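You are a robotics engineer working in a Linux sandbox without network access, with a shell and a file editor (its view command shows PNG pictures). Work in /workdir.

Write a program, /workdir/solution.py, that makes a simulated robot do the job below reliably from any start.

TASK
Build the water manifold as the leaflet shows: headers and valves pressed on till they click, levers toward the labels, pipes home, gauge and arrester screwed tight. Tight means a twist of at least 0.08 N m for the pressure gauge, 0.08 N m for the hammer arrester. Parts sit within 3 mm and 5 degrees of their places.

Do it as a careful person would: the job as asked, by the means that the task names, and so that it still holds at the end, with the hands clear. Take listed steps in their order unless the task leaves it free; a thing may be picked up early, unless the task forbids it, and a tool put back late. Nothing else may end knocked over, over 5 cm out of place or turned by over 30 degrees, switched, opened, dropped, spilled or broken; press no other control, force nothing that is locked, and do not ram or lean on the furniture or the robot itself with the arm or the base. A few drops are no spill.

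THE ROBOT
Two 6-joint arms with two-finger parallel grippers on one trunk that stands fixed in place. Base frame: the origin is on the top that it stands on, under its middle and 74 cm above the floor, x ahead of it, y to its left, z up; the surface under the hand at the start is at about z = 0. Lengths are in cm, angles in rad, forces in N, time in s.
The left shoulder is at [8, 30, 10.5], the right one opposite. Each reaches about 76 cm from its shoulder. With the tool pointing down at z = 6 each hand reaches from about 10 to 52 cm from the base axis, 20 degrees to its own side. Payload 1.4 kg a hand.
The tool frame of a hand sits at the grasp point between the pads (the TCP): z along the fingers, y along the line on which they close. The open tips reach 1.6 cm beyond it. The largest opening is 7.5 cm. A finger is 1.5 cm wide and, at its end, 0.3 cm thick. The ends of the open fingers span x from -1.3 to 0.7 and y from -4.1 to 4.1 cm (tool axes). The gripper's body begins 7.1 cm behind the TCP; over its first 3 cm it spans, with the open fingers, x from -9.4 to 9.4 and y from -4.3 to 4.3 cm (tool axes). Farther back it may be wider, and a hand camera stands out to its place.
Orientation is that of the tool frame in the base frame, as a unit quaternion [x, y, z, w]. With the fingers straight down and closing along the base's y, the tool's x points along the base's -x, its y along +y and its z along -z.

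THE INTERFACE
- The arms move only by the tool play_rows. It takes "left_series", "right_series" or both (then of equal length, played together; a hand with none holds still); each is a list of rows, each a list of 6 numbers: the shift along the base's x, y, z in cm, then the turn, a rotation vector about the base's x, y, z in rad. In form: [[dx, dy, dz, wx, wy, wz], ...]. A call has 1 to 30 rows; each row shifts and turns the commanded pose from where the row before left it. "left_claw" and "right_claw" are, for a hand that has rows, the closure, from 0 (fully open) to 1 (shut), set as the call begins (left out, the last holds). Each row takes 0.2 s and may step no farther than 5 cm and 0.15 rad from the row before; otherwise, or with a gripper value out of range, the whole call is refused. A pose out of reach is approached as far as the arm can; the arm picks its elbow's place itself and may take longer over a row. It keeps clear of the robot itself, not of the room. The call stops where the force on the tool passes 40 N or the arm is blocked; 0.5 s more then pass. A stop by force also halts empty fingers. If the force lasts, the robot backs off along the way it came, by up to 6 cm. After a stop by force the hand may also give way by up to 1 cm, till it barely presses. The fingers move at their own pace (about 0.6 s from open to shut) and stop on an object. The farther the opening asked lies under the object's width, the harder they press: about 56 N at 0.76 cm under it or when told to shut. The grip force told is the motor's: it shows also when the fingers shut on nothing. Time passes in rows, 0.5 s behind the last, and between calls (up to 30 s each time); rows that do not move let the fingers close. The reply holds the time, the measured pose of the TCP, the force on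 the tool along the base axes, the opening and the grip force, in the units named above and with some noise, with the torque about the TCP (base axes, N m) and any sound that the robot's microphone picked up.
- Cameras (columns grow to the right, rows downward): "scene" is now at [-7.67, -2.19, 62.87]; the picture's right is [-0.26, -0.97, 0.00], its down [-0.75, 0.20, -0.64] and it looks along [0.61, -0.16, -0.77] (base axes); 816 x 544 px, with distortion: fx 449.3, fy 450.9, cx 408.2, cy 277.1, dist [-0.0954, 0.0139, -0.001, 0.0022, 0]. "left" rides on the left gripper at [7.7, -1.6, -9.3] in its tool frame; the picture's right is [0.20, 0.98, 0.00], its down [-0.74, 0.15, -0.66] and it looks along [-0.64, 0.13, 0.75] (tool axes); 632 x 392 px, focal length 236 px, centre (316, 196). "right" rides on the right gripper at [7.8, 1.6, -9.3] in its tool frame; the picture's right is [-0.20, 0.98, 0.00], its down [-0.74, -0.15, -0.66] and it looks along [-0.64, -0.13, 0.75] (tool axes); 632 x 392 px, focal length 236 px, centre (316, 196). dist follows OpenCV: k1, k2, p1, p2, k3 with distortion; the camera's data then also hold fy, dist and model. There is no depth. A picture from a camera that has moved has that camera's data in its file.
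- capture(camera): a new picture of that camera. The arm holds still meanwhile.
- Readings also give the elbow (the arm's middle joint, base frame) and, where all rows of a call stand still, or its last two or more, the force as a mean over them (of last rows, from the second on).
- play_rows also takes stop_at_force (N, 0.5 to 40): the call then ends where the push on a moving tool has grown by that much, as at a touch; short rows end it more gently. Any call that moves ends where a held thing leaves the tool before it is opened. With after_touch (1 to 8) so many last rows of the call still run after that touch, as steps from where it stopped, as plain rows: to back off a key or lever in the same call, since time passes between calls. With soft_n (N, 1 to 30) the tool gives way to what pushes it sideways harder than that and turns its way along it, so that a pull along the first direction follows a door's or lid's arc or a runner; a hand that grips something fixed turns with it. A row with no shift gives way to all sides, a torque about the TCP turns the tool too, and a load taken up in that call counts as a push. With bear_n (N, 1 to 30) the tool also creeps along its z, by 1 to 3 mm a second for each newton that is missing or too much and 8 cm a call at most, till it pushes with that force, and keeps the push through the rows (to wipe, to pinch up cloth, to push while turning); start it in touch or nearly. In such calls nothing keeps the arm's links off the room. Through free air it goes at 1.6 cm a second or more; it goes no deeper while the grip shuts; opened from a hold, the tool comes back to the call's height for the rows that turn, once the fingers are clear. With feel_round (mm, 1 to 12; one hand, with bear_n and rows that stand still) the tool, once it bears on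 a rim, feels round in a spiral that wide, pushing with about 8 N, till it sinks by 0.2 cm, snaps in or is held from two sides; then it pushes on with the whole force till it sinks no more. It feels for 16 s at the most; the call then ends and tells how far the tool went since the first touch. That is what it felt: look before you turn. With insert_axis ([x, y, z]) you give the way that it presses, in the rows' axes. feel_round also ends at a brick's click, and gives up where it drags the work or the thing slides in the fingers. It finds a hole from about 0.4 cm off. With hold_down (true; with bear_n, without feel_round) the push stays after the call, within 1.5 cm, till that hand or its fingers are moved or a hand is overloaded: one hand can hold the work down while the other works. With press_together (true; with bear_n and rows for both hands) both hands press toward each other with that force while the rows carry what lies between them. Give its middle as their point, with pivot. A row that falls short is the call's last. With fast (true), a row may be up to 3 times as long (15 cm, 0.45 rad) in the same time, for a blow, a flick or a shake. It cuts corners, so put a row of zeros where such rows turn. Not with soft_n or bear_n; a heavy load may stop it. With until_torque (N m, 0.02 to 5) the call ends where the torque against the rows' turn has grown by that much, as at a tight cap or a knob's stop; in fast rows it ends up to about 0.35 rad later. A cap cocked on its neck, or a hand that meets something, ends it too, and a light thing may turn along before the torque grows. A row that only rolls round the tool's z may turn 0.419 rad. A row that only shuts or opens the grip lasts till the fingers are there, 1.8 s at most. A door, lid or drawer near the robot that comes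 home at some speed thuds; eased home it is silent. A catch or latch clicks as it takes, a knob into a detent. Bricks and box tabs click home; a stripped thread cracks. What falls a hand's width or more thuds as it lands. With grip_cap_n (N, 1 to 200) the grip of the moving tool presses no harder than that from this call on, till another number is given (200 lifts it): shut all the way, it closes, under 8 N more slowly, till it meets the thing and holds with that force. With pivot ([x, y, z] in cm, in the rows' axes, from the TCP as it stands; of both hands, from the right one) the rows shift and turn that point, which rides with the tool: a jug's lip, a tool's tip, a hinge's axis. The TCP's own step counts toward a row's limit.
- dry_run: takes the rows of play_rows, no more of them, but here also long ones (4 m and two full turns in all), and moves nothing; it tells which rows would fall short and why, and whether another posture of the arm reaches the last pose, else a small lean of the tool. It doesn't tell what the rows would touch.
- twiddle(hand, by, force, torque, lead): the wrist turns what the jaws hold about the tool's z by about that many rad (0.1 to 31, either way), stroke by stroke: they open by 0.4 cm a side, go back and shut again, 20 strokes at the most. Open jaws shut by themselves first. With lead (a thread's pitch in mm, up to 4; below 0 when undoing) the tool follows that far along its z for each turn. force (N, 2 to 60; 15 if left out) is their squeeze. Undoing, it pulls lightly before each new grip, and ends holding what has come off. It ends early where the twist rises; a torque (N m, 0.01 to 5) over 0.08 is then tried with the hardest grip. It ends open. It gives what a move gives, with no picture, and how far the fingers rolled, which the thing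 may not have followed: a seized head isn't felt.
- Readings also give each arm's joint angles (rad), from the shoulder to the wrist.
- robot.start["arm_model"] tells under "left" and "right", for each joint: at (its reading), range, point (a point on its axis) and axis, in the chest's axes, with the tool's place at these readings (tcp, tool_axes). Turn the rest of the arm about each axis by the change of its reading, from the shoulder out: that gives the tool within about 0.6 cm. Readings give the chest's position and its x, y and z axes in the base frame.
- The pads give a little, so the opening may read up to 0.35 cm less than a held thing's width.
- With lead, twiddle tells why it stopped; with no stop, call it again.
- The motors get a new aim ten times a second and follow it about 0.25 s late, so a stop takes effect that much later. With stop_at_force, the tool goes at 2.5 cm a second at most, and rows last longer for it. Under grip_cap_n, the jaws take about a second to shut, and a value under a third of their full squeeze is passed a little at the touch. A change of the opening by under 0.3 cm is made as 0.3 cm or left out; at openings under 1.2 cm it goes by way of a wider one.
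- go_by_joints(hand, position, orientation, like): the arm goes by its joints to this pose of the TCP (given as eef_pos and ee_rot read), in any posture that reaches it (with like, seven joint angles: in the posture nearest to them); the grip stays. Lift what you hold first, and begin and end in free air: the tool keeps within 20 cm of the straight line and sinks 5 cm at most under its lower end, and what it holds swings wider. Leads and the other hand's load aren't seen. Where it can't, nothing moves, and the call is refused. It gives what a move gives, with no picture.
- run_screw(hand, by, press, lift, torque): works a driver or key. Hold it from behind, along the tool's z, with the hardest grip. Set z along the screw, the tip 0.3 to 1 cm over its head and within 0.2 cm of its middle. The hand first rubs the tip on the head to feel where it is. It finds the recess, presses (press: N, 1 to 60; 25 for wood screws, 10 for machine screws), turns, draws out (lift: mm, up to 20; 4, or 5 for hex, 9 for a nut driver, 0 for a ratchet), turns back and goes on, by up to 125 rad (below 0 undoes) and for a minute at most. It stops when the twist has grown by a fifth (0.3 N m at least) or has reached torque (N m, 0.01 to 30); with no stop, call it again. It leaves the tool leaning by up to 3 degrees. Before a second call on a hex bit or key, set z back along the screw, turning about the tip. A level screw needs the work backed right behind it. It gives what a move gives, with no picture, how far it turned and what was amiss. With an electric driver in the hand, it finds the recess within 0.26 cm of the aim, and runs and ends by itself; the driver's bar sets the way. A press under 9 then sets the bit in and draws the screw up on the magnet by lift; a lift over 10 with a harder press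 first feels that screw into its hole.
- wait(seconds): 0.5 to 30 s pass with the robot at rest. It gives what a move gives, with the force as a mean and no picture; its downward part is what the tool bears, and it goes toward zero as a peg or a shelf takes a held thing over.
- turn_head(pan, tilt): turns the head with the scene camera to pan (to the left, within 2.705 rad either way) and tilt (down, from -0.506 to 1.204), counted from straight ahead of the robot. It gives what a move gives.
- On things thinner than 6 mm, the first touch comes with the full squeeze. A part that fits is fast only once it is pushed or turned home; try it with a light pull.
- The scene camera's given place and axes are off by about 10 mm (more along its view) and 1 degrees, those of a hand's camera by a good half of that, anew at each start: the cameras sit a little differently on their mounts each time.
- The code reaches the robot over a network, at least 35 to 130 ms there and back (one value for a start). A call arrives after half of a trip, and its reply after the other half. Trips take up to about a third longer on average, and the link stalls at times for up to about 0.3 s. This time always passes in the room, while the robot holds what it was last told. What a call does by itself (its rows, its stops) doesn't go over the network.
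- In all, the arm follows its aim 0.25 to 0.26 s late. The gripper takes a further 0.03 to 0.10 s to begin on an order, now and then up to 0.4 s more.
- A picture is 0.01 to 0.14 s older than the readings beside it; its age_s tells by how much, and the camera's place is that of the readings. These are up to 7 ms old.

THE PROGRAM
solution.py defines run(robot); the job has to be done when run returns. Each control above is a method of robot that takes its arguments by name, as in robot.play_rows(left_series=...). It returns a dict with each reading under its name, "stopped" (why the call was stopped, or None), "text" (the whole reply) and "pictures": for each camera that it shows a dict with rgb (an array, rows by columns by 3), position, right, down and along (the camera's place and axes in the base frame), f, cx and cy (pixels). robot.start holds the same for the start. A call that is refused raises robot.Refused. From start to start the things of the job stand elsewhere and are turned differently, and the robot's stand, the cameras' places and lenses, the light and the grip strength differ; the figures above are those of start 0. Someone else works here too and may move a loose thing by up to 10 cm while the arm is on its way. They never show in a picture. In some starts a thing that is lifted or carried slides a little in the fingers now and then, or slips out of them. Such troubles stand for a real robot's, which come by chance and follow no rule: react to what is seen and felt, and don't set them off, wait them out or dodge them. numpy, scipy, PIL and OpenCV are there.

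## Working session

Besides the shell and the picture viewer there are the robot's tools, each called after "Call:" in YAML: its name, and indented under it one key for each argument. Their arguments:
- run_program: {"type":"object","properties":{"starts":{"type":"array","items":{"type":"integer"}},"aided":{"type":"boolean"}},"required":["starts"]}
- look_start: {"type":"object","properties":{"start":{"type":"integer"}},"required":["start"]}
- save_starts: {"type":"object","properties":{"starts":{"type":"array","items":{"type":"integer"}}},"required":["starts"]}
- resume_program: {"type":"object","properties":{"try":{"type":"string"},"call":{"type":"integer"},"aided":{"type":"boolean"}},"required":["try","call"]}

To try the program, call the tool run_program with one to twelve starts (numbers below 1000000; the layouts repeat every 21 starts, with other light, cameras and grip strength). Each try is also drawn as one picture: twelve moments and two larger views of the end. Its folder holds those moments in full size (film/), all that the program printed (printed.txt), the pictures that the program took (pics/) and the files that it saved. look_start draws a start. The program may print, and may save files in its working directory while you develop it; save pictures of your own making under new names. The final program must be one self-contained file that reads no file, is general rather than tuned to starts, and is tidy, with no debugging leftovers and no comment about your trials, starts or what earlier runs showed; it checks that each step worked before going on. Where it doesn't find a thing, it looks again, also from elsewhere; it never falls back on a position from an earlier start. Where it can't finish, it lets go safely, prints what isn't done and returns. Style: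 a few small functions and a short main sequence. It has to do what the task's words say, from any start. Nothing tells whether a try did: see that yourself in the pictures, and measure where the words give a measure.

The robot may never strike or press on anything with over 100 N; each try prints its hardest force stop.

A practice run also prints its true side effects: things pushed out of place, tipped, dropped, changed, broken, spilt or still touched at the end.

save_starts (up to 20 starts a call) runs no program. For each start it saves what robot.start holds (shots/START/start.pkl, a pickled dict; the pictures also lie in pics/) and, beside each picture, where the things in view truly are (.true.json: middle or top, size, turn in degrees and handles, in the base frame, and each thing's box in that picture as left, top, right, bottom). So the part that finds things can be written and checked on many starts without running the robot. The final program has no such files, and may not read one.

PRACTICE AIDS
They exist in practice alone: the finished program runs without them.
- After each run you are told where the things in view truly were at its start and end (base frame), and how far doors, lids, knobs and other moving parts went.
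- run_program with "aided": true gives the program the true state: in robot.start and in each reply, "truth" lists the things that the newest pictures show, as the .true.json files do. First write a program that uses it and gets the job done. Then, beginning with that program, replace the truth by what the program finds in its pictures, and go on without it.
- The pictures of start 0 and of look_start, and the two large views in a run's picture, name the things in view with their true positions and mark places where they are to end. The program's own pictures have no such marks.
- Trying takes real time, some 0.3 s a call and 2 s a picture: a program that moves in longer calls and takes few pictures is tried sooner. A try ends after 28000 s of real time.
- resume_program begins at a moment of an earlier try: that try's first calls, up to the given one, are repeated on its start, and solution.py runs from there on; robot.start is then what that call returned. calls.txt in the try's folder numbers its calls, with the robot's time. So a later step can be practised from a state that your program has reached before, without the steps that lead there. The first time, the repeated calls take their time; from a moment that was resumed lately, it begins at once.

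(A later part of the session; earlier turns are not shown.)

```bash
cd /workdir; cat src/80_steps.py
```

```text
# ---------------------------------------------------------------- looking for parts

LOOKOUTS = [(x, y, 0.2) for x, ys in ((-16, (-4, -24, -44)), (7, (-44, -26, -4, 18, 38)), (-16, (38, 18))) for y in ys]


def anywhere(point):
    return True


def take_turn(bench, arm):
    park(bench, bench.arms[arm is bench.arms[0]])


def survey(bench, lost=None):
    for arm in bench.arms:
        park(bench, arm)
    update(bench, *head_view(bench), anywhere, lost)


def lookout(bench, arm, spot, distance):
    """A posture with a clear sight of a spot, and unlike those tried lately; None if the arm has none."""
    options, obstacles = [], bench.obstacles(arm)
    for extra, offset in ((0, (-1, 0, 0)), (0.3, (-1, 0, 4)), (0.4, (4, 0, -1)), (0.4, (-7, 0, -2)), (0.6, (0, 9, -2)), (0.6, (0, -9, -2))):
        postures, slant = viewpoints(arm, spot, distance * EZ + offset)
        tried = sum(np.maximum(0.8 - norm(postures - q, axis=1), 0) for q in [q for q, _ in bench.looks] + arm.shunned)
        options += zip(extra + slant + tried + 0.2 * norm(postures - arm.q, axis=1), postures)
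    screens = [(body, T) for body, T in bench.things() if body.gap(apply(inv(T), [spot]))[0] > 0.5]
    for _, q in sorted(options, key=lambda option: option[0]):
        eye = (arm.pose_at(q) @ arm.mount)[:3, 3]
        if (elbow_room(arm, q[None], hand_points(OPEN)) > 0.8 and room(arm, q, obstacles, 2.5) >= 2.5 and
                all(body.cast(apply(inv(T), eye), (spot - eye)[None] @ T[:3, :3])[0] > 0.95 for body, T in screens)):
            return q


def inspect(bench, spot, lost=None, distance=12):
    """Looks at a spot from close by; from the head, if no hand can."""
    for arm in bench.arms[::-1 if spot[1] < -3 else 1]:
        take_turn(bench, arm)
        if arm.width < OPEN - 0.3:
            arm.set_width(OPEN)
        goal = lookout(bench, arm, spot, distance)
        if goal is not None:
            bench.looks.append((goal, spot))
            travel(bench, arm, goal)
            for part in update(bench, *hand_view(bench, arm), lambda point: norm((point - spot)[:2]) < distance + 3, lost):
                part.sure &= norm((part.place - spot)[:2]) < 8
            return
    bench.looks.append((arm.q, spot))
    survey(bench, lost)


def search(bench, kinds, near=None):
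    """Looks all over the table with the hands' cameras, until no part of these kinds is missing."""
    spots = list(apply(bench.plate, LOOKOUTS))
    if near is not None:
        spots = [near * (1, 1, 0) + 2 * EZ] + sorted(spots, key=lambda spot: norm(spot - near))
    for spot in spots:
        missing = [kind for kind in kinds if bench.misses(kind)]
        if not missing:
            return
        try:
            inspect(bench, spot, missing[0], 17)
        except Setback:
            continue


# ---------------------------------------------------------------- picking up and putting down

SLIPS = [np.array([shift((x, 0, z)) @ turn(a * DEG * EY) for x, z, a in product(
    np.arange(-1.2, 1.3, 0.2), np.arange(-1.2, 1.7, 0.2), angles)]) for angles in ((0,), range(-21, 22, 3))]


def spun(kind, T):
    """The poses to try for a part that is expected at T."""
    return [T @ turn(a * DEG * EZ) for a in ((0, 28, -28) if kind.body.spin else (0,))]


def locate(view, kind, T, others):
    fits = [track(view, kind.body, guess, others, (0.6, 0.6, 0.4, 0.03, 0.03, 0.1)) for guess in spun(kind, T)]
    return max(fits, key=lambda f: f.match)


def check_before_grip(bench, arm, part, move):
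    """Looks at a part from just above its grip, and corrects its pose."""
    view, hand = hand_view(bench, arm)
    others, handle = bench.things(part) + hand, shift(move.grip.middle)
    seen = locate(view, part.kind, move.start, others)
    moved = step_between(move.start @ handle, seen.T @ handle)
    LOG("  pre", seen.match, moved[:3], moved[3:] / DEG)
    if seen.match > 0.45:
        part.T = seen.T
    if seen.match < 0.45 or norm(moved[:3]) > 1.5 or norm(moved[3:]) > 0.25:
        part.sure = seen.match > 0.7
        raise Setback("the %s isn't where it was" % part.kind.name)
    for rival in recognise(view, [replace(part, sure=True)], others)[:1]:
        if rival.kind is not part.kind or norm(step_between(part.T, rival.T)[3:]) > 1:
            bench.loose[bench.loose.index(part)] = replace(rival, T=grounded(bench, view, rival))
            raise Setback("the %s isn't what it seemed" % part.kind.name)


def pick(bench, part, move):
    arm, grip = move.arm, move.grip
    take_turn(bench, arm)
    arm.set_width(move.width)
    above, part.sure = arm.posture_for(backed(move.start @ grip.T, LIFT)), False
    travel(bench, arm, above)
    arm.shunned.append(above)
    bench.looks.clear()
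    check_before_grip(bench, arm, part, move)
    tool = part.T @ grip.T
    arm.arrive(backed(tool, LIFT - 0.5))
    try:
        if arm.lower(tool) > 0.4:
            arm.play([arm.q])
        handle = apply(inv(arm.pose) @ part.T, grip.middle)
        if handle[2] > 1.45 or norm((arm.pose - tool)[:2, 3]) > 0.8:
            raise Setback("something is in the fingers' way")
        arm.set_width(0)
        if abs(arm.width - grip.width + 0.1) > 0.5:
            raise Setback("the fingers missed the %s" % part.kind.name)
    except Setback:
        let_go(arm, move.width)
        raise
    off = step_between(HERE, inv(arm.pose) @ tool)
    bench.loose.remove(part)
    arm.shunned.pop()
    arm.hold(Part(part.kind, shift(off[:3] * (1, 0, 1)) @ turn(off[4] * EY) @ inv(grip.T)),
             replace(grip, fits=grip.fits and handle[2] < 1.3))
    arm.slide(backed(arm.pose, LIFT))


def look_at_load(bench, arm):
    """Sees how the part sits in the fingers now; it may have slid and turned between the pads. Returns the picture."""
    def merit(seen):
        slip = step_between(HERE, seen.T @ inv(arm.anchor))
        return seen.match * min(seen.count / 40, 1) - min(abs(slip[4]) * 2.3, 0.25) - 0.05 * norm(slip[:3])

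    view, hand = hand_view(bench, arm)
    held, near, fingers, fits = arm.held, copy(view), [(hand[0][0], HERE)], []
    near.T = arm.mount
    for pitch in (0, 35, -35, 70, -70):
        guess = turn(pitch * DEG * EY) @ arm.anchor
        starts = spun(held.kind, guess) + [T for slips in SLIPS for T in likeliest(near, held.kind.body, guess, fingers, slips, 2)]
        fits += [fit(near, held.kind.body, T, fingers, (0.15, 0.03, 0.15, 0.015, 0.02, 0.03), pivot=np.zeros(3)) for T in starts]
        seen = max(fits, key=lambda f: merit(f) + 0.03 * (f is fits[0]))
        if seen.match > 0.45:
            break
    LOG("   load", [round(float(f.match), 2) for f in fits[:7]], len(fits), seen.match, seen.count, err(held.T, seen.T))
    if seen.match > 0.3:
        held.T, arm.anchor = seen.T, arm.anchor if seen is fits[0] else seen.T
    return view, hand[:1] + arm.load(arm.pose), seen.match > 0.3


def let_go(arm, width):
    arm.hold(None)
    arm.play([arm.q])
    arm.set_width(width)
    arm.slide(backed(arm.pose, LIFT))


def put_down(bench, arm, move):
    travel(bench, arm, arm.posture_for(backed(move.goal @ move.grip.T, LIFT)))
    *_, sure = look_at_load(bench, arm)
    tool = move.goal @ inv(arm.held.T)
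    arm.lower(shift(-0.1 * EZ) @ tool, 1.0)
    bench.loose.append(Part(arm.held.kind, move.goal, sure=sure and move.steps > 1))
    let_go(arm, move.release)


def shove(bench, part):
    """Pushes a part that can't be gripped to where it can; returns whether there was a way."""
    tried = []
    for _, arm, tool, way, length in sorted(shoves(bench, part), key=lambda option: option[0]):
        moved = Part(part.kind, shift((length - 1) * way) @ part.T)
        if any(norm(moved.place - place) < 2.5 for place in tried):
            continue
        tried.append(moved.place)
        if plan(bench.without([part]), moved, None):
            LOG("SHOVE", arm.hand, part.place, way, length, tool[:3, 2])
            take_turn(bench, arm)
            arm.set_width(0)
            travel(bench, arm, arm.posture_for(backed(tool, LIFT)))
            arm.arrive(backed(tool, LIFT - 0.5))
            part.T, part.sure, bench.looks = moved.T, False, []
            try:
                arm.lower(tool)
                for gone in np.linspace(0, length, 2 + length // 5)[1:]:
                    arm.slide(shift(gone * way) @ tool)
            finally:
                arm.slide(backed(shift(-0.7 * way) @ arm.pose, LIFT))
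            return True
    return False


# ---------------------------------------------------------------- fitting parts

NUT_GRIPS = {GAUGE: (4.1, OPEN, 25), ARRESTER: (4.0, 5.2, 55)}  # the tool's height, the opening and the squeeze
ASKEW = 2.2 * DEG  # a lever that is farther round is put right
TIGHT = 0.16  # N m beyond the arm's own friction: twice what is asked


def drift(bench, view, hand):
    """The move from where things are to where the arm, in its present posture, takes them to be."""
    seen = track(view, bench.built, bench.plate, hand + bench.before_landmark(), (0.3, 0.3, 0.3, 0.01, 0.01, 0.01), 12)
    return seen.T @ inv(bench.plate) if seen.match > 0.4 else HERE


def seating_pose(bench, arm, goal):
    """The tool's pose that would bring the held part to goal, going by one picture of both."""
    view, hand, sure = look_at_load(bench, arm)
    if not sure:
        raise Setback("the %s can't be made out in the fingers" % arm.held.kind.name)
    return drift(bench, view, hand) @ goal @ inv(arm.held.T)


def misfit(kind, T, goal):
    """How far a part is from a goal: sideways, upward and in its turn. For a header, the worse of its clips counts."""
    ends = [(0, 2.2, 0), (0, kind.body.lo[1] + 3.4, 0)] if kind.family == "header" else [(0, 0, 0)]
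    off = apply(T, ends) - apply(goal, ends)
    return SimpleNamespace(aside=norm(off[:, :2], axis=1).max(), height=off[:, 2].max(), turn=norm(step_between(T, goal)[3:]))


def held_misfit(arm, tool):
    """How far the held part is from where it would be with the tool at a pose."""
    return misfit(arm.held.kind, arm.pose @ arm.held.T, tool @ arm.held.T)


def line_up(bench, arm, goal):
    """Brings the held part to just above its seat; returns the tool's pose for the seated part."""
    gate = shift((ENTRY[arm.held.kind.family][0] + 0.5) * EZ)
    tool = seating_pose(bench, arm, goal)
    arm.slide(gate @ tool)
    for k in range(6):
        arm.settle(gate @ tool, True, 1.2, 5)
        tool = seating_pose(bench, arm, goal)
        off = held_misfit(arm, gate @ tool)
        LOG("  lineup", off.aside, off.height, off.turn / DEG)
        if k and off.aside < 0.12 + 0.02 * k and abs(off.height) < 0.3 and off.turn < (1 + 0.2 * k) * DEG:
            break
    if off.aside > 0.4 or off.turn > 4 * DEG:
        raise Setback("the %s can't be lined up" % arm.held.kind.name)
    return tool


def insert(bench, arm, goal):
    """Lowers the held part onto its seat until it has entered. The camera is least sure of distances, so each new try
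    is a little farther from it or nearer to it. Returns the tool's pose for the seated part."""
    rim, inside = ENTRY[arm.held.kind.family]
    heights = np.r_[np.linspace(rim + 0.3, rim - 0.6, 12), np.linspace(rim - 0.6, inside - 0.55, 4)]
    step = unit((goal - arm.pose @ arm.mount)[:3, 3] * (1, 1, 0)) * (0.25 if arm.held.kind.family == "pipe" else 0.1)
    for number, k in enumerate((0, 1, -1, 2, 0, -2, 3)):
        tool = line_up(bench, arm, goal)
        arm.jiggle([shift(k * step + height * EZ) @ tool for height in heights])
        tool = seating_pose(bench, arm, goal)
        height = held_misfit(arm, tool).height
        LOG("  down", k, step, height, held_misfit(arm, tool).aside, held_misfit(arm, tool).turn / DEG)
        if height < inside:
            return shift(k * step) @ tool
        if number == 0 and height > rim:
            step = -step
        arm.slide(shift(0.8 * EZ) @ arm.pose)
    raise Setback("the %s didn't go in" % arm.held.kind.name)


def press_home(bench, arm, goal, tool):
    """Presses harder and harder until the held part has clicked, if it is one that does, and shows to be down."""
    silent = arm.held.kind.family == "pipe"
    arm.settle(tool, False, 1.0, 2, 5)
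    for push in (10, 15, 20, 24, 28, 32, 35, 38, 41, 44):
        clicked = arm.clicked
        arm.settle(arm.pose, False, 1.0, 2, push)
        LOG("  press", push, held_misfit(arm, tool).height, held_misfit(arm, tool).aside, arm.reply[arm.hand + "_force"], arm.width)
        if clicked or silent and push > 20:
            arm.play([arm.q])
            height = held_misfit(arm, seating_pose(bench, arm, goal)).height
            LOG("  unloaded", height, arm.reply[arm.hand + "_force"])
            if height < (0.5 + 0.05 * (push - 24) if silent else 0.45):
                return
    raise Setback("the %s didn't go home" % arm.held.kind.name)


def seen_on_seat(bench, arm, seat):
    """The pose in which a part shows at its seat; None if it can't be made out there."""
    view, hand = hand_view(bench, arm)
    body, home, off = seat.kind.body, bench.plate @ seat.T, drift(bench, view, hand)
    others = hand + [(other, T) for other, T in bench.things() if other is not body or norm(T - home) > 1e-6]
    fits = [fit(view, body, off @ home, others, (0.1, 0.1, 0.5, 0.02, 0.02, 0.05), start=shift(z * EZ) @ off @ home)
            for z in (0, 0.6, 1.2)]
    seen = max(fits, key=lambda f: f.match + 0.04 * (f is fits[0]))
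    LOG("  seen", [round(float(f.match), 2) for f in fits], err(off @ home, seen.T))
    return inv(off) @ seen.T if seen.match > 0.4 else None


def swivel(bench, arm, seat, T, tool, width):
    """Turns a mounted valve, which shows at T, on its stub until its lever faces the label; tool is a grip on it."""
    home = bench.plate @ seat.T
    for _ in range(4):
        twist = 0.0 if T is None else step_between(T, home)[5]
        if abs(twist) < ASKEW:
            return
        LOG("SWIVEL", twist / DEG)
        try:
            arm.arrive(backed(tool, LIFT - 0.5))
            arm.lower(tool)
            arm.set_width(0)
            arm.settle(turn((twist + 0.02 * np.sign(twist)) * EZ, home[:3, 3]) @ arm.pose, False, 1.0, 4)
        finally:
            let_go(arm, width)
        T = seen_on_seat(bench, arm, seat)
    print("The lever of a %s may be askew." % seat.kind.name)


def fit_on(bench, arm, move, seat):
    travel(bench, arm, arm.posture_for(backed(move.goal @ move.grip.T, LIFT)))
    arm.clicked = False
    try:
        tool = insert(bench, arm, move.goal)
        if seat.kind not in NUT_GRIPS:
            press_home(bench, arm, move.goal, tool)
    except Setback:
        arm.play([arm.q])
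        if not arm.clicked:
            arm.grip = replace(arm.grip, cost=arm.grip.cost + 6)
            arm.slide(backed(arm.pose, LIFT))
            raise
    tool = arm.pose
    let_go(arm, move.release)
    T = seen_on_seat(bench, arm, seat)
    if T is None and not arm.clicked:
        bench.loose.append(Part(seat.kind, move.goal))
        raise Setback("the %s doesn't show on its seat" % seat.kind.name)
    if T is not None and misfit(seat.kind, T, move.goal).height > (0.9 if seat.kind in NUT_GRIPS else 0.55):
        bench.loose.append(Part(seat.kind, T, sure=True))
        raise Setback("the %s isn't home" % seat.kind.name)
    bench.add(seat)
    if seat.kind in NUT_GRIPS:
        bench.slack[seat] = 0.0
    if seat.kind.family == "valve":
        swivel(bench, arm, seat, T, tool, move.release)


def stroke(arm, T, lean):
    """The postures of the longest clockwise turn that an arm can make about a nut, gripping it at T."""
    postures = arm.posture_for(np.array([T @ turn(-a * EZ) @ pose(DOWN) @ turn(lean * EY) for a in np.arange(180) * 0.07]))
    ends = np.r_[-1, np.nonzero(leeway(postures) < 0.05)[0], len(postures)]
    k = np.diff(ends).argmax()
    return postures[ends[k] + 1:ends[k + 1]]


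def twists(arm, segments, push):
    """Goes through the segments of a stroke, and gives the torque at the end of each."""
    for segment in segments:
        arm.follow(segment, 0.8, push)
        yield arm.reply[arm.hand + "_torque"][2]


def turn_down(bench, arm, seat, postures):
    """Turns a nut stroke by stroke until it is tight. The grip is such that it slips on a nut that is well tight."""
    _, width, squeeze = NUT_GRIPS[seat.kind]
    segments = np.array_split(postures[1:], 1 + len(postures) // 11)
    go_round(arm, postures, 0)
    idle, firm = list(twists(arm, segments, 0)), 0
    LOG("  idle", idle)
    for _ in range(12):
        go_round(arm, postures, 0)
        arm.set_width(0, grip_cap_n=squeeze)
        if arm.width < 1.5:
            bench.mounted.remove(seat)
            del bench.slack[seat]
            raise Setback("the %s isn't on its stud" % seat.kind.name)
        for twist, friction, segment in zip(twists(arm, segments, 3.0), idle, segments):
            bench.slack[seat] += 0.07 * len(segment)
            firm = firm + 1 if twist > friction + TIGHT else 0
            LOG("  twist", twist, bench.slack[seat], arm.width)
            if firm == 2:
                return
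        arm.play([arm.q])
        arm.set_width(width, grip_cap_n=200)
    raise Setback("the %s doesn't get tight" % seat.kind.name)


def way_in(arm, postures):
    """Tool poses that lead from above a nut, leaning if need be, to one of the postures of its stroke; and to which."""
    for lean, k in product((0, 15, -15, 30, -30, 40, -40), range(len(postures))):
        T = arm.pose_at(postures[k])
        way = np.array([*(backed(T @ turn(lean * DEG * EY), height) for height in (7.5, 4, 0)), T])
        if leeway(arm.posture_for(way[:3])).min() > 0.15:
            return way, k
    raise Setback("the %s hand can't get at the nut" % arm.hand)


def go_round(arm, postures, k):
    """Goes along a stroke to its k-th posture."""
    now = np.argmin(norm(postures - arm.q, axis=1))
    arm.follow(postures[np.linspace(now, k, abs(now - k) + 1).round().astype(int)], 1.3)


def screw_tight(bench, seat):
    height, width, _ = NUT_GRIPS[seat.kind]
    T = bench.plate @ seat.T @ shift(height * EZ)
    options = [(stroke(arm, T, lean * DEG), arm, abs(lean)) for arm in bench.arms for lean in (0, 8, -8)]
    postures, arm, _ = max(options, key=lambda option: len(option[0]) - 2 * option[2])
    way, k = way_in(arm, postures)
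    take_turn(bench, arm)
    arm.set_width(width)
    travel(bench, arm, arm.posture_for(way[0]))
    try:
        for T in way[2:]:
            arm.slide(T)
        turn_down(bench, arm, seat, postures)
    finally:
        arm.play([arm.q])
        arm.set_width(width, grip_cap_n=200)
        go_round(arm, postures, k)
        for T in way[2::-2]:
            arm.slide(T)
    T = seen_on_seat(bench, arm, seat)
    if bench.slack[seat] < 4 * np.pi and (T is None or misfit(seat.kind, T, bench.plate @ seat.T).height > 0.3):
        raise Setback("the %s sticks before it is down" % seat.kind.name)
    del bench.slack[seat]
```

```bash
cd /workdir; cat dev/hooks.py dev/sb.sh dev/lg.sh dev/dv2.py dev/x8.py; cat dev/build.sh; ls dev
```

```text
# ---- dev hooks
import pickle as _pk, time as _tm, os as _os, traceback as _tb
np.set_printoptions(precision=2, suppress=True, linewidth=200)
_log = open('log.txt', 'w'); _S = SimpleNamespace(t=0, n=0, pic=0, truth=None, bench=None, views=[], calls=0)
def LOG(*a):
    print('%6.1f c%d p%d' % (_S.t, _S.calls, _S.pic), *[('%.2f' % x if isinstance(x, (float, np.floating)) else x) for x in a], file=_log, flush=True)
def err(A, B):
    e = step_between(A, B); return '[%s|%s]' % (' '.join('%.2f' % x for x in e[:3]), ' '.join('%.1f' % x for x in e[3:] / DEG))
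class Spy:
    def __init__(s, r):
        s.r = r; s.start = dict(r.start); s.Refused = r.Refused
        if 'left' not in s.start.get('pictures', {}): s.start['pictures'] = {h: r.capture(camera=h)['pictures'][h] for h in ('left', 'right')}
    def __getattr__(s, name):
        f = getattr(s.r, name)
        def g(**kw):
            out = f(**kw); _S.t = out.get('time', _S.t); _S.calls += 1
            if name == 'capture': _S.pic += 1; _S.truth = out.get('truth')
            extra = [l for l in out['text'].split('\n') if l and not l.startswith(('left_', 'right_', 'chest', 'head', 'time', 'left joints', 'right joints', 'truth'))]
            extra = [l for l in extra if not l.startswith('stops so far')]
            if extra and name != 'capture': LOG('   say', name, ' / '.join(extra)[:300])
            return out
        return g
def wrap(name, after, owner=None):
    f = getattr(owner, name) if owner else globals()[name]
    def g(*a, **k):
        t0 = _tm.process_time(); out = f(*a, **k); after(out, _tm.process_time() - t0, *a, **k); return out
    if owner: setattr(owner, name, g)
    else: globals()[name] = g
def keep(tag, view, **kw):
    d = dict(tag=tag, rgb=np.uint8(view.rgb), focal=view.focal, centre=view.centre, T=view.T, truth=_S.truth, t=_S.t, **kw); b = _S.bench
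    if b: d.update(plate=b.plate, mounted=[(p.kind.name, p.T) for p in b.mounted], loose=[(p.kind.name, p.T) for p in b.loose], arms=[dict(q=a.q, pose=a.pose, width=a.width, base=a.base, bias=a.bias, mount=a.mount, held=a.held and (a.held.kind.name, a.held.T)) for a in b.arms])
    _pk.dump(d, open('view%03d.pkl' % _S.pic, 'wb'))
wrap('__init__', lambda o, dt, s, r: setattr(_S, 'bench', s), Bench)
wrap('hand_view', lambda o, dt, b, arm: keep(arm.hand, o[0]))
wrap('head_view', lambda o, dt, b: keep('scene', o[0]))
wrap('track', lambda o, dt, v, body, T, *a, **k: LOG('   track', len(body.solids), 'm', o.match, 'n', o.count, err(T, o.T), 'cpu', dt))
wrap('learn_mount', lambda o, dt, b, arm: LOG('mount', arm.hand, o, err(arm.told_mount, arm.mount)))
wrap('calibrate', lambda o, dt, arm, s: LOG('calib', arm.hand, len(s), arm.bias / DEG, err(HERE, arm.base), err(arm.finger_mount, arm.mount), 'cpu', dt))
wrap('travel', lambda o, dt, b, arm, q: LOG(' travel', arm.hand, arm.pose[:3, 3], 'miss', err(arm.pose_at(q), arm.pose), 'cpu', dt))
def _wt(arm):
    if not arm.held: return 0.0
    q = arm.q; a0 = inverse(arm.hand, arm.aim_for(q)) - arm.sag - q
    return float((inverse(arm.hand, arm.aim) - q)[:4] * STIFFNESS[:4] / BAND[:4] ** 2 / STIFFNESS[:4] @ a0[:4] / (a0[:4] / BAND[:4] ** 2 @ a0[:4]) * arm.held.kind.weight)
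wrap('settle', lambda o, dt, arm, T, *a, **k: LOG(' settle', arm.hand, 'miss', err(T, arm.pose), 'F', arm.reply[arm.hand + '_force'], 'tare', arm.tare), Arm)
wrap('update', lambda o, dt, *a, **k: LOG('update', 'cpu', dt, '; '.join('%s %s %.2f' % (p.kind.name[:9], p.place.round(1), p.match) for p in o)))
def _desc(m):
    if not m: return 'NONE'
    T = m.start @ m.grip.T; G = m.goal @ m.grip.T
    return '%s steps %d h%s w%.1f/%.1f tilt %.0f->%.0f to %s up%.0f cost %.1f' % (m.arm.hand, m.steps, np.round(m.grip.middle, 1), m.width, m.release, angle(T[:3, 2], -EZ) / DEG, angle(G[:3, 2], -EZ) / DEG, m.goal[:3, 3].round(0), m.goal[2, 2], m.cost)
wrap('plan', lambda o, dt, b, part, seat, *a: LOG('PLAN', part.kind.name, part.place, _desc(o), 'cpu', dt))
wrap('set_width', lambda o, dt, arm, w, **k: LOG(' width', w, '->', arm.width, 'grip', arm.reply[arm.hand + '_finger_force']), Arm)
def _true_of(kind, near):
    W = _S.bench.plate @ inv(shift((36.3, -10, PLATE_TOP)))
    c = [(norm(apply(W, t['centre']) - near), apply(W, t['centre']), t) for t in _S.truth or [] if t['name'] == kind.name]
    return min(c, key=lambda x: x[0]) if c else None
def _held(o, dt, b, arm, *a):
    p = apply(arm.pose @ arm.held.T, arm.held.kind.body.mid); t = _true_of(arm.held.kind, p)
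    if t: LOG('   held est-true', p - t[1], 'true', t[2]['centre'], 'yaw', t[2]['yaw'], 'tilt', t[2]['tilt'])
wrap('look_at_load', _held)
def _left(o, dt, b, arm, move, seat):
    p = apply(b.plate @ seat.T, seat.kind.body.mid); t = _true_of(seat.kind, p)
    if t: LOG('DONE', seat.kind.name, 'true-seat', t[1] - p, 'true', t[2]['centre'], 'yaw', t[2]['yaw'], 'tilt', t[2]['tilt'], t[2]['foot_top_z'])
wrap('fit_on', _left); wrap('screw_tight', lambda o, dt, b, seat: _left(o, dt, b, 0, 0, seat))
def _ck(o, dt, b, *a):
    if any(x.held for x in b.arms): return
    _pk.dump(dict(plate=b.plate, mounted=[SEATS.index(p) for p in b.mounted], loose=[(p.kind.name, p.T, p.match, p.sure) for p in b.loose], pic=_S.pic, calls=_S.calls,
        arms=[{k: v for k, v in vars(x).items() if k not in ('robot', 'reply')} for x in b.arms], slack={SEATS.index(k): v for k, v in b.slack.items()}, rest={k: v for k, v in vars(b).items() if k not in ('robot', 'arms', 'plate', 'built', 'mounted', 'loose', 'slack')}), open('ck%d.pkl' % _S.calls, 'wb')); LOG('CK', _S.calls)
wrap('advance', _ck)
_prepare = prepare
def prepare(b):
    robot = b.robot
    if robot.start['time'] < 1:
        _prepare(b); LOG('STOCK', [k.name for k in KINDS if b.misses(k)], len(b.loose)); _ck(0, 0, b); return
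    c = [d for f in open('/workdir/dev/resume.txt').read().split() for d in [_pk.load(open('/workdir/runs/' + f, 'rb'))]]
    d = min(c, key=lambda d: sum(norm(a['told'][:3, 3] - robot.start[a['hand'] + '_eef_pos']) for a in d['arms']))
    vars(b).update(d['rest']); b.plate = d['plate']
    _S.calls, _S.pic = d['calls'], d['pic']
    b.slack = {SEATS[k]: v for k, v in d['slack'].items()}
    for k in d['mounted']: b.add(SEATS[k])
    b.loose = [Part([k for k in KINDS if k.name == n][0], *r) for n, *r in d['loose']]
    for x, a in zip(b.arms, d['arms']): vars(x).update({k: v for k, v in a.items() if k not in ('told', 'aim', 'width')})
_advance = advance
def advance(b, step):
    if step and _S.t - _S.last > 700: LOG('TIMEOUT'); raise KeyboardInterrupt
    n = len(b.mounted) - len(b.slack); _advance(b, step)
    if len(b.mounted) - len(b.slack) > n: _S.last = _S.t
_stand_clear = stand_clear
def stand_clear(b):
    import sys
    if sys.exc_info()[0] is not KeyboardInterrupt: _stand_clear(b)
_run = run
def run(robot):
    _S.last = robot.start['time'] + 200
    try: _run(Spy(robot))
    except BaseException: LOG(_tb.format_exc()); print(_tb.format_exc()[-300:])
    LOG('cpu total', _tm.process_time())
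#!/bin/bash
# sb.sh RUN [starts]: setbacks and finished parts, compactly
r=$(printf %03d $1); shift
for d in ${@:-$(ls -d /workdir/runs/${r}_start* | sed 's/.*start//' | sort -n)}; do echo -n "== $d: "
grep -E "SETBACK|DONE|DROPPED|Error|TIMEOUT" /workdir/runs/${r}_start$d/log.txt | python3 -c "
import sys,re
o=[];last=None
for l in sys.stdin:
    w=l.split()
    if 'DONE' in l: k='+'+w[4][0]+w[5][0]; s=k
    else: k=re.sub(r'\bthe |lever |plastic |hammer |pressure |water ','',' '.join(w[4:] if 'SETBACK' in l else w[3:]))[:48]; s='[%.0f %s]'%(float(w[0]),k) if w[0][0].isdigit() else l.strip()
    if k==last and k[0]!='+': o[-1]+='*'
    else: o.append(s)
    last=k
print(' '.join(o))"; done
#!/bin/bash
# lg.sh RUN START [from-time] [to-time] [grep -v pattern]
awk -v a=${3:-0} -v b=${4:-99999} '$1+0>=a && $1+0<=b || $1+0==0' /workdir/runs/$(printf %03d $1)_start$2/log.txt | grep -v -E "${5:-calib|travel|width| CK |track}" | sed -E 's/^ +//; s/ c[0-9]+ p/ p/; s/ +/ /g; s/\[ /[/g; s/ cpu [0-9.]+//' | cut -c1-${W:-190}
import os
os.environ['OPENBLAS_NUM_THREADS']='1'
import sys,glob,json,pickle,time
from PIL import Image
for _f in sorted(glob.glob('/workdir/src/*.py')): exec(compile(open(_f).read(),_f,'exec'))
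np.set_printoptions(precision=3, suppress=True, linewidth=170)
def rundir(n,s='*'): return sorted(glob.glob(f'/workdir/runs/{n:03d}_start{s}'))[0]
def save(n,a): Image.fromarray(np.uint8(a)).save(f'/workdir/v/{n}.png')
def truth(s):
    return list({(t['name'],tuple(t['centre'])):t for f in glob.glob(f'/workdir/shots/{s}/pics/*.true.json') for t in json.load(open(f))['things']}.values())
def draw(v, items, zoom=600, pad=15, flip=True, whole=False):
    Ss = [v.outline(b, T, o, 1.5) for b, T, o in items]; uv = np.vstack([S.uv for S in Ss]+[np.zeros((0,2))])
    if whole or not len(uv): lo,hi=np.zeros(2,int),v.size
    else: lo = np.maximum(uv.min(0) - pad, 0).astype(int); hi = np.minimum(uv.max(0) + pad, v.size).astype(int)
    if zoom > 20: zoom = zoom / (hi - lo).max()
    im = cv2.resize(np.uint8(v.rgb[lo[1]:hi[1], lo[0]:hi[0]]), None, fx=zoom, fy=zoom, interpolation=cv2.INTER_CUBIC)
    for p in (uv - lo + .5) * zoom - .5: cv2.circle(im, (int(round(p[0])), int(round(p[1]))), 0 if zoom<1.9 else 1, (0, 255, 0), -1)
    return np.ascontiguousarray(im[::-1, ::-1]) if flip and v.size[0]<700 else im
def tile(ims, name, cols=3):
    h = max(i.shape[0] for i in ims); w = max(i.shape[1] for i in ims)
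    W = np.zeros((h * ((len(ims) + cols - 1) // cols), w * cols, 3), np.uint8)
    for k, i in enumerate(ims): W[k // cols * h:k // cols * h + i.shape[0], k % cols * w:k % cols * w + i.shape[1]] = i
    save(name, W)
def ortho(v,x0,x1,y0,y1,z,s=20):
    X,Y=np.meshgrid(np.arange(x1,x0,-1/s),np.arange(y1,y0,-1/s),indexing='ij')
    uv=v.project(np.stack([X,Y,X*0+z],-1)).astype(np.float32)
    return np.uint8(np.clip(cv2.remap(v.rgb,uv[...,0],uv[...,1],cv2.INTER_CUBIC),0,255))
P0=shift((36.3,-10,PLATE_TOP))
def kind_of(name): return [k for k in KINDS if k.name==name][0]
def load_view(f):
    d=pickle.load(open(f,'rb')); v=View.__new__(View); v.rgb=np.float32(d['rgb']); v.focal=d['focal']; v.centre=d['centre']; v.T=d['T']; v.size=np.array(v.rgb.shape[1::-1])
    b=Bench.__new__(Bench); b.plate=d['plate']; b.mounted=[Part(kind_of(n),T) for n,T in d['mounted']]; b.loose=[Part(kind_of(n),T) for n,T in d['loose']]; b.arms=[]
    b.vacated=[]; b.looks=[]; b.slack={}
    b.built=joined([p for p in b.mounted if not p.kind.round])
    for h,a in zip(SIDE,d['arms']):
        A=Arm.__new__(Arm); A.hand=h; A.told=forward(h,a['q']); A.width=a['width']; A.base=a['base']; A.bias=a['bias']; A.mount=a['mount']; A.held=a['held'] and Part(kind_of(a['held'][0]),a['held'][1]); b.arms.append(A)
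    if d['tag']=='scene': hid=[p for A in b.arms for p in A.shape(A.q)]; A=None
    else: A=b.arms[d['tag']=='right']; hid=[(finger_body(round(A.width,2)),A.pose)]+A.load(A.pose)
    v.balance(b.things()+hid)
    return SimpleNamespace(v=v,b=b,hid=hid,arm=A,d=d,W=b.plate@inv(P0))
def est_truth(p,W):
    """centre, yaw, tilt of a found part in the truth's terms"""
    T=inv(W)@p.T; return apply(T,p.kind.body.mid), np.degrees(np.arccos(T[2,2]))
PAL=np.uint8([(230,200,0),(220,110,50),(255,0,0),(0,60,255),(110,85,60),(150,150,150),(255,255,255),(0,0,0),(250,240,200),(60,90,60)])
from dv2 import *
import dv2
L=load_view('/workdir/runs/024_start17/view159.pkl'); b=L.b; A=L.arm
for a in b.arms: a.shunned=[]
A.grip=Grip(inv(A.held.T),(-0.5,-0.1,4.9),3.42,0,False); A.anchor=A.held.T
seat=[s for s in SEATS if s.kind is BLUE_VALVE][1]
for it in range(3):
    m=plan(b,Part(A.held.kind,A.pose@A.held.T),seat,A); goal=A.posture_for(backed(m.goal@m.grip.T,LIFT)); obst=b.obstacles(A); start=A.q
    print(m.goal[:3,3],'q',start,goal,'ends',room(A,start,obst,3),room(A,goal,obst,3))
    for a,c in ((0, 0), (4, 4), (0, 7), (7, 0), (8, 8), (13, 5), (5, 13), (13, 13), (19, 19), (26, 26)):
        cl=lambda q,h:[q,*(raised(A,q,s) for s in range(h,0,-6)[::-1])]; route=cl(start,a)+cl(goal,c)[::-1]
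        mid=[min(room(A,q,obst,3) for q in np.linspace(u,v,12)) for u,v in zip(route,route[1:])]
        print('  ',a,c,'%.1f'%shortfall(A,route,obst,9),np.round(mid,1),[A.pose_at(q)[:3,3].round(0).tolist() for q in route[1:3]])
    A.shunned.append(goal); break
#!/bin/bash
# usage: build.sh [extra dev files...]; with no arguments builds the clean solution
cd /workdir
if [ $# = 0 ]; then cat src/*.py | grep -v -E '^\s*LOG\(' > solution.py; else cat src/*.py "$@" > solution.py; fi
python3 -m py_compile solution.py && wc -l solution.py
build.sh
c1.py
c2.py
c3.py
cam.py
crop.py
d1.py
d2.py
d3.py
d4.py
dn.py
dryS.pkl
dv.py
dv2.py
e1.py
e2.py
ed.py
edit1.py
edit2.py
edit3.py
edit4.py
edit5.py
edit6.py
eps23.pkl
ev.py
ev2.py
ev3.py
ev4.py
ev5.py
ex1.py
ex2.py
ex3.py
ex4.py
ex5.py
ex6.py
ex7.py
ex8.py
exbase.py
f1.py
f2.py
f3.py
f4.py
fake.py
force.py
fr1.py
fr2.py
fr3.py
fr4.py
g1.py
g2.py
g3.py
g4.py
geo.py
h4.pkl
hooks.py
k1.py
k2.py
k3.py
k4.py
k5.py
k6.py
k7.py
k8.py
kin.py
kin0.py
l1.py
lg.sh
mont.py
old70.py
p1.py
p2.py
p3.py
p4.py
p5.py
p6.py
p7.py
parts0.py
pre23.pkl
pre_old.pkl
r1.py
resume.txt
s1.py
s2.py
s3.py
s4.py
s5.py
s6.py
sb.sh
t1.py
t2.py
t3.py
t4.py
t5.py
t6.py
t7.py
t8.py
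t9.py
tm.py
tracks.pkl
tracks2.pkl
trk0.py
trk1.py
txt.py
u1.py
u2.py
u3.py
u4.py
u5.py
u6.py
u7.py
u8.py
views6.pkl
w1.py
w2.py
w3.py
w4.py
w5.py
w6.py
whoami.py
x1.py
x2.py
x3.py
x4.py
x5.py
x6.py
x7.py
x8.py
```

```bash
cd /workdir; cd dev; W=170 ./lg.sh 026 17 0 9999 "calib| CK |track|settle|width|load|press|twist|idle|view" | head -80
```

```text
awk: fatal: cannot open file `/workdir/runs/022_start17/log.txt' for reading: No such file or directory
```

```bash
cd /workdir/dev; ./sb.sh 26 | cut -c1-900; ./sb.sh 24 | cut -c1-600
```

```text
== 10: +hw +cw +ha +ha +pg +pg +rl [1503 something is in fingers' way]* [1582 out of reach] [2086 TIMEOUT] if step and _S.t - _S.last > 700: LOG('TIMEOUT'); raise KeyboardInterrupt
== 17: +hw +cw [540 arrester didn't go in]*** [1074 arrester doesn't show on its seat] [1074 TIMEOUT] if step and _S.t - _S.last > 700: LOG('TIMEOUT'); raise KeyboardInterrupt
== 22: +hw +cw +ha +ha +pg +pg [1085 red valve isn't where it was]** +rl [1492 red valve isn't where it was]* +rl [1990 blue valve isn't where it was] [2020 something is in fingers' way] [2042 blue valve isn't where it was]* +bl [2372 something is in fingers' way]*** +bl [2845 something is in fingers' way] [2885 blue valve isn't where it was] +bl [3214 blue valve isn't where it was]** +bl +rp +rp +bp +bp +bp +wp
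== 23: +hw +cw +pg +pg [1071 arrester isn't where it was] [1114 fingers missed arrester]**
== 25: [229 hot header isn't where it was] +hw +cw +ha +ha +pg +pg [1130 red valve isn't where it was]* +rl +rl +bl +bl [2619 blue valve isn't where it was]* +bl [2960 blue valve isn't where it was] +bl +rp +rp +bp +bp +bp +wp
== 26: +hw +cw +ha +ha [917 stopped in row 12 (right hand): held thing left ] [918 DROPPED [35.34 -9.59 15.28]] [1504 no clear way for right arm]** [1519 gauge isn't where it was] [1519 TIMEOUT] if step and _S.t - _S.last > 700: LOG('TIMEOUT'); raise KeyboardInterrupt
== 27: +hw +cw +ha +ha +pg +pg [1066 red valve isn't where it was] +rl [1368 stopped in row 21 (right hand): held thing left ] [1368 red valve can't be gripped] [1447 red valve isn't where it was] [1844 stopped in row 3 (right hand): arm was blocked; ]* [1965 stopped in row 3 (right hand): arm was blocked (] [2093 stopped in row 3 (right hand): arm was blocked; ] [2093 TIMEOUT] if step and _S.t - _S.last > 700: LOG('TIMEOUT'); raise KeyboardInterrupt
== 29: +hw +cw +ha +ha +pg [1084 stopped in row 10 (right hand): held thing left ] +pg [1185 something is in fingers' way] [1282 red valve isn't where it was]* +rl +rl +bl [1972 something is in fingers' way] +bl +bl +bl +rp +rp +bp +bp +bp +wp
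== 30: +hw +cw +ha +ha [886 gauge isn't where it was] +pg +pg [1388 red valve isn't where it was] +rl [1728 red valve isn't where it was]***** +rl [2322 blue valve isn't where it was] +bl [2503 blue valve isn't where it was]*** [2618 right hand doesn't get to its place] [2654 no clear way for right arm] [2704 blue valve isn't where it was] [2736 right hand doesn't get to its place] +bl +bl [3201 blue valve isn't where it was] +bl +rp +rp +bp +bp +bp +wp
== 32: +hw +cw +ha +ha +pg [1093 stopped in row 10 (right hand): held thing left ] +pg +rl [1341 red valve can't be gripped] [1410 out of reach] [1451 red valve isn't where it was] [1451 red valve can't be gripped] [1570 out of reach] [1620 no clear way for right arm]*** [1746 red valve isn't where it was] +rl +bl [2432 blue valve isn't where it was] +bl [2695 stopped in row 6 (left hand): held thing left to] [2696 DROPPED [22.45 9.63 5.7 ]] [2713 blue valve isn't where it was]* +bl [3143 blue valve isn't where it was] +bl [3302 red pipe doesn't show on its seat]* [3564 blue pipe doesn't show on its seat]* [3751 left hand doesn't get to its place] [3866 blue pipe doesn't show on its seat] [3937 TIMEOUT] if step and _S.t - _S.last > 700: LOG('TIMEOUT'); raise KeyboardInterrupt
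== 33: [267 left hand doesn't get to its place] +hw +cw +ha +ha [872 stopped in row 11 (right hand): held thing left ] [873 DROPPED [37. 9.73 16.69]] +pg +pg [1323 red valve isn't where it was] +rl [1499 red valve can't be gripped] [1657 red valve isn't where it was]* [1917 something is in fingers' way] [1971 stopped in row 8 (right hand): held thing left t] [1972 DROPPED [ 52.35 -39.49 14.09]] [2037 something is in fingers' way] [2042 red valve can't be gripped]
== 37: +hw +cw +ha +ha [771 stopped in row 5 (right hand): held thing left t] [772 DROPPED [24.56 9.73 7.73]] +pg +pg +rl +rl [1688 no clear way for right arm]****************************************************************
== 0: +hw +cw +ha +ha +pg +pg +rl [1238 something is in fingers' way] [1272 fingers missed red valve] +rl +bl [1635 blue valve isn't where it was] +bl +bl +bl [2196 red pipe isn't home] +rp +rp +bp +bp +bp [2614 white pipe can't be made out in fingers] +wp
== 3: +hw +cw +ha +ha +pg +pg +rl +rl [1476 blue valve isn't where it was]** +bl +bl +bl +bl +rp +rp +bp +bp +bp +wp
== 10: +hw +cw +ha +ha +pg +pg +rl [1384 red valve isn't where it was] +rl [1642 fingers missed blue valve] [1689 stopped in row 23 (right hand): held thing left ] [1690 DROPPED [21.77 -4.33 8.96]] +bl +bl [2103 stopped in row 9 (right hand): held thing left t] [2104 DROPPED [22.53 -9.08 12.91]] [2206 blue valve isn't where it was] +bl [2408 blue valve can't be gripped]**** +bl +rp +rp +bp +bp +bp +wp
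== 14: +hw +cw +ha +ha +pg +pg +rl [1476 red valve isn't where it was] [1521 fingers missed red valve] +rl [1746 blue valve isn't where it was]* +bl +bl [2339 blue valve isn't where it was] +bl [2461 right hand doesn't get to its place] +bl +rp +rp +bp +bp +bp +wp
== 15: +hw +cw +ha +ha +pg +pg +rl [1358 red valve isn't where it was]* +rl [1618 blue valve isn't where it was]** +bl +bl +bl +bl +rp +rp +bp +bp +bp +wp
== 17: +hw +cw +ha +ha +pg +pg +rl [1506 red valve isn't where it was]* +rl +bl [1896 stopped in row 5 (right hand): held thing left t] [1897 DROPPED [ 31.94 -52.92 9.54]] [1947 no clear way for right arm]*** +bl +bl +bl +rp +rp +bp +bp +bp +wp
== 18: +hw +cw +ha +ha +pg +pg [1006 red valve isn't where it was] +rl +rl +bl [1685 blue valve isn't where it was] +bl +bl [2416 blue valve isn't where it was] [2454 something is in fingers' way] +bl +rp +rp +bp +bp +bp +wp
== 19: +hw +cw +ha +ha +pg +pg [1194 red valve isn't where it was] +rl +rl +bl +bl [2248 stopped in row 3 (left hand): arm was blocked; c] +bl [2464 blue valve isn't where it was] +bl +rp +rp +bp +bp +bp +wp
== 20: [217 hot header isn't what it seemed] +hw +cw +ha +ha +pg +pg +rl +rl +bl [1708 blue valve isn't where it was] +bl +bl +bl +rp +rp +bp +bp +bp +wp
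== 28: [185 hot header isn't where it was] +hw +cw +ha +ha +pg +pg [1176 red valve isn't where it was] [1210 fingers missed red valve] [1238 red valve isn't where it was]** +rl +rl +bl +bl [2199 blue valve isn't where it was] +bl +bl +rp +rp +bp +bp +bp +wp
== 30: +hw +cw [509 arrester isn't where it was] +ha +ha +pg +pg [1298 red valve isn't where it was] +rl +rl [1716 blue valve isn't where it was] +bl [2034 blue valve isn't where it was]** [2234 something is in fingers' way] [2305 blue valve isn't where it was]* +bl [2652 blue valve isn't where it was]* +bl [3556 TIMEOUT] if step and _S.t - _S.last > 700: LOG('TIMEOUT'); raise KeyboardInterrupt
== 34: +hw +cw +ha +ha +pg +pg +rl +rl [1413 blue valve isn't where it was] [1435 right hand doesn't get to its place] [1444 blue valve isn't where it was]** +bl +bl [2084 something is in fingers' way] +bl +bl [2661 red pipe didn't go in] [2746 red pipe can't be made out in fingers] +rp +bp +bp +rp +bp +wp
```

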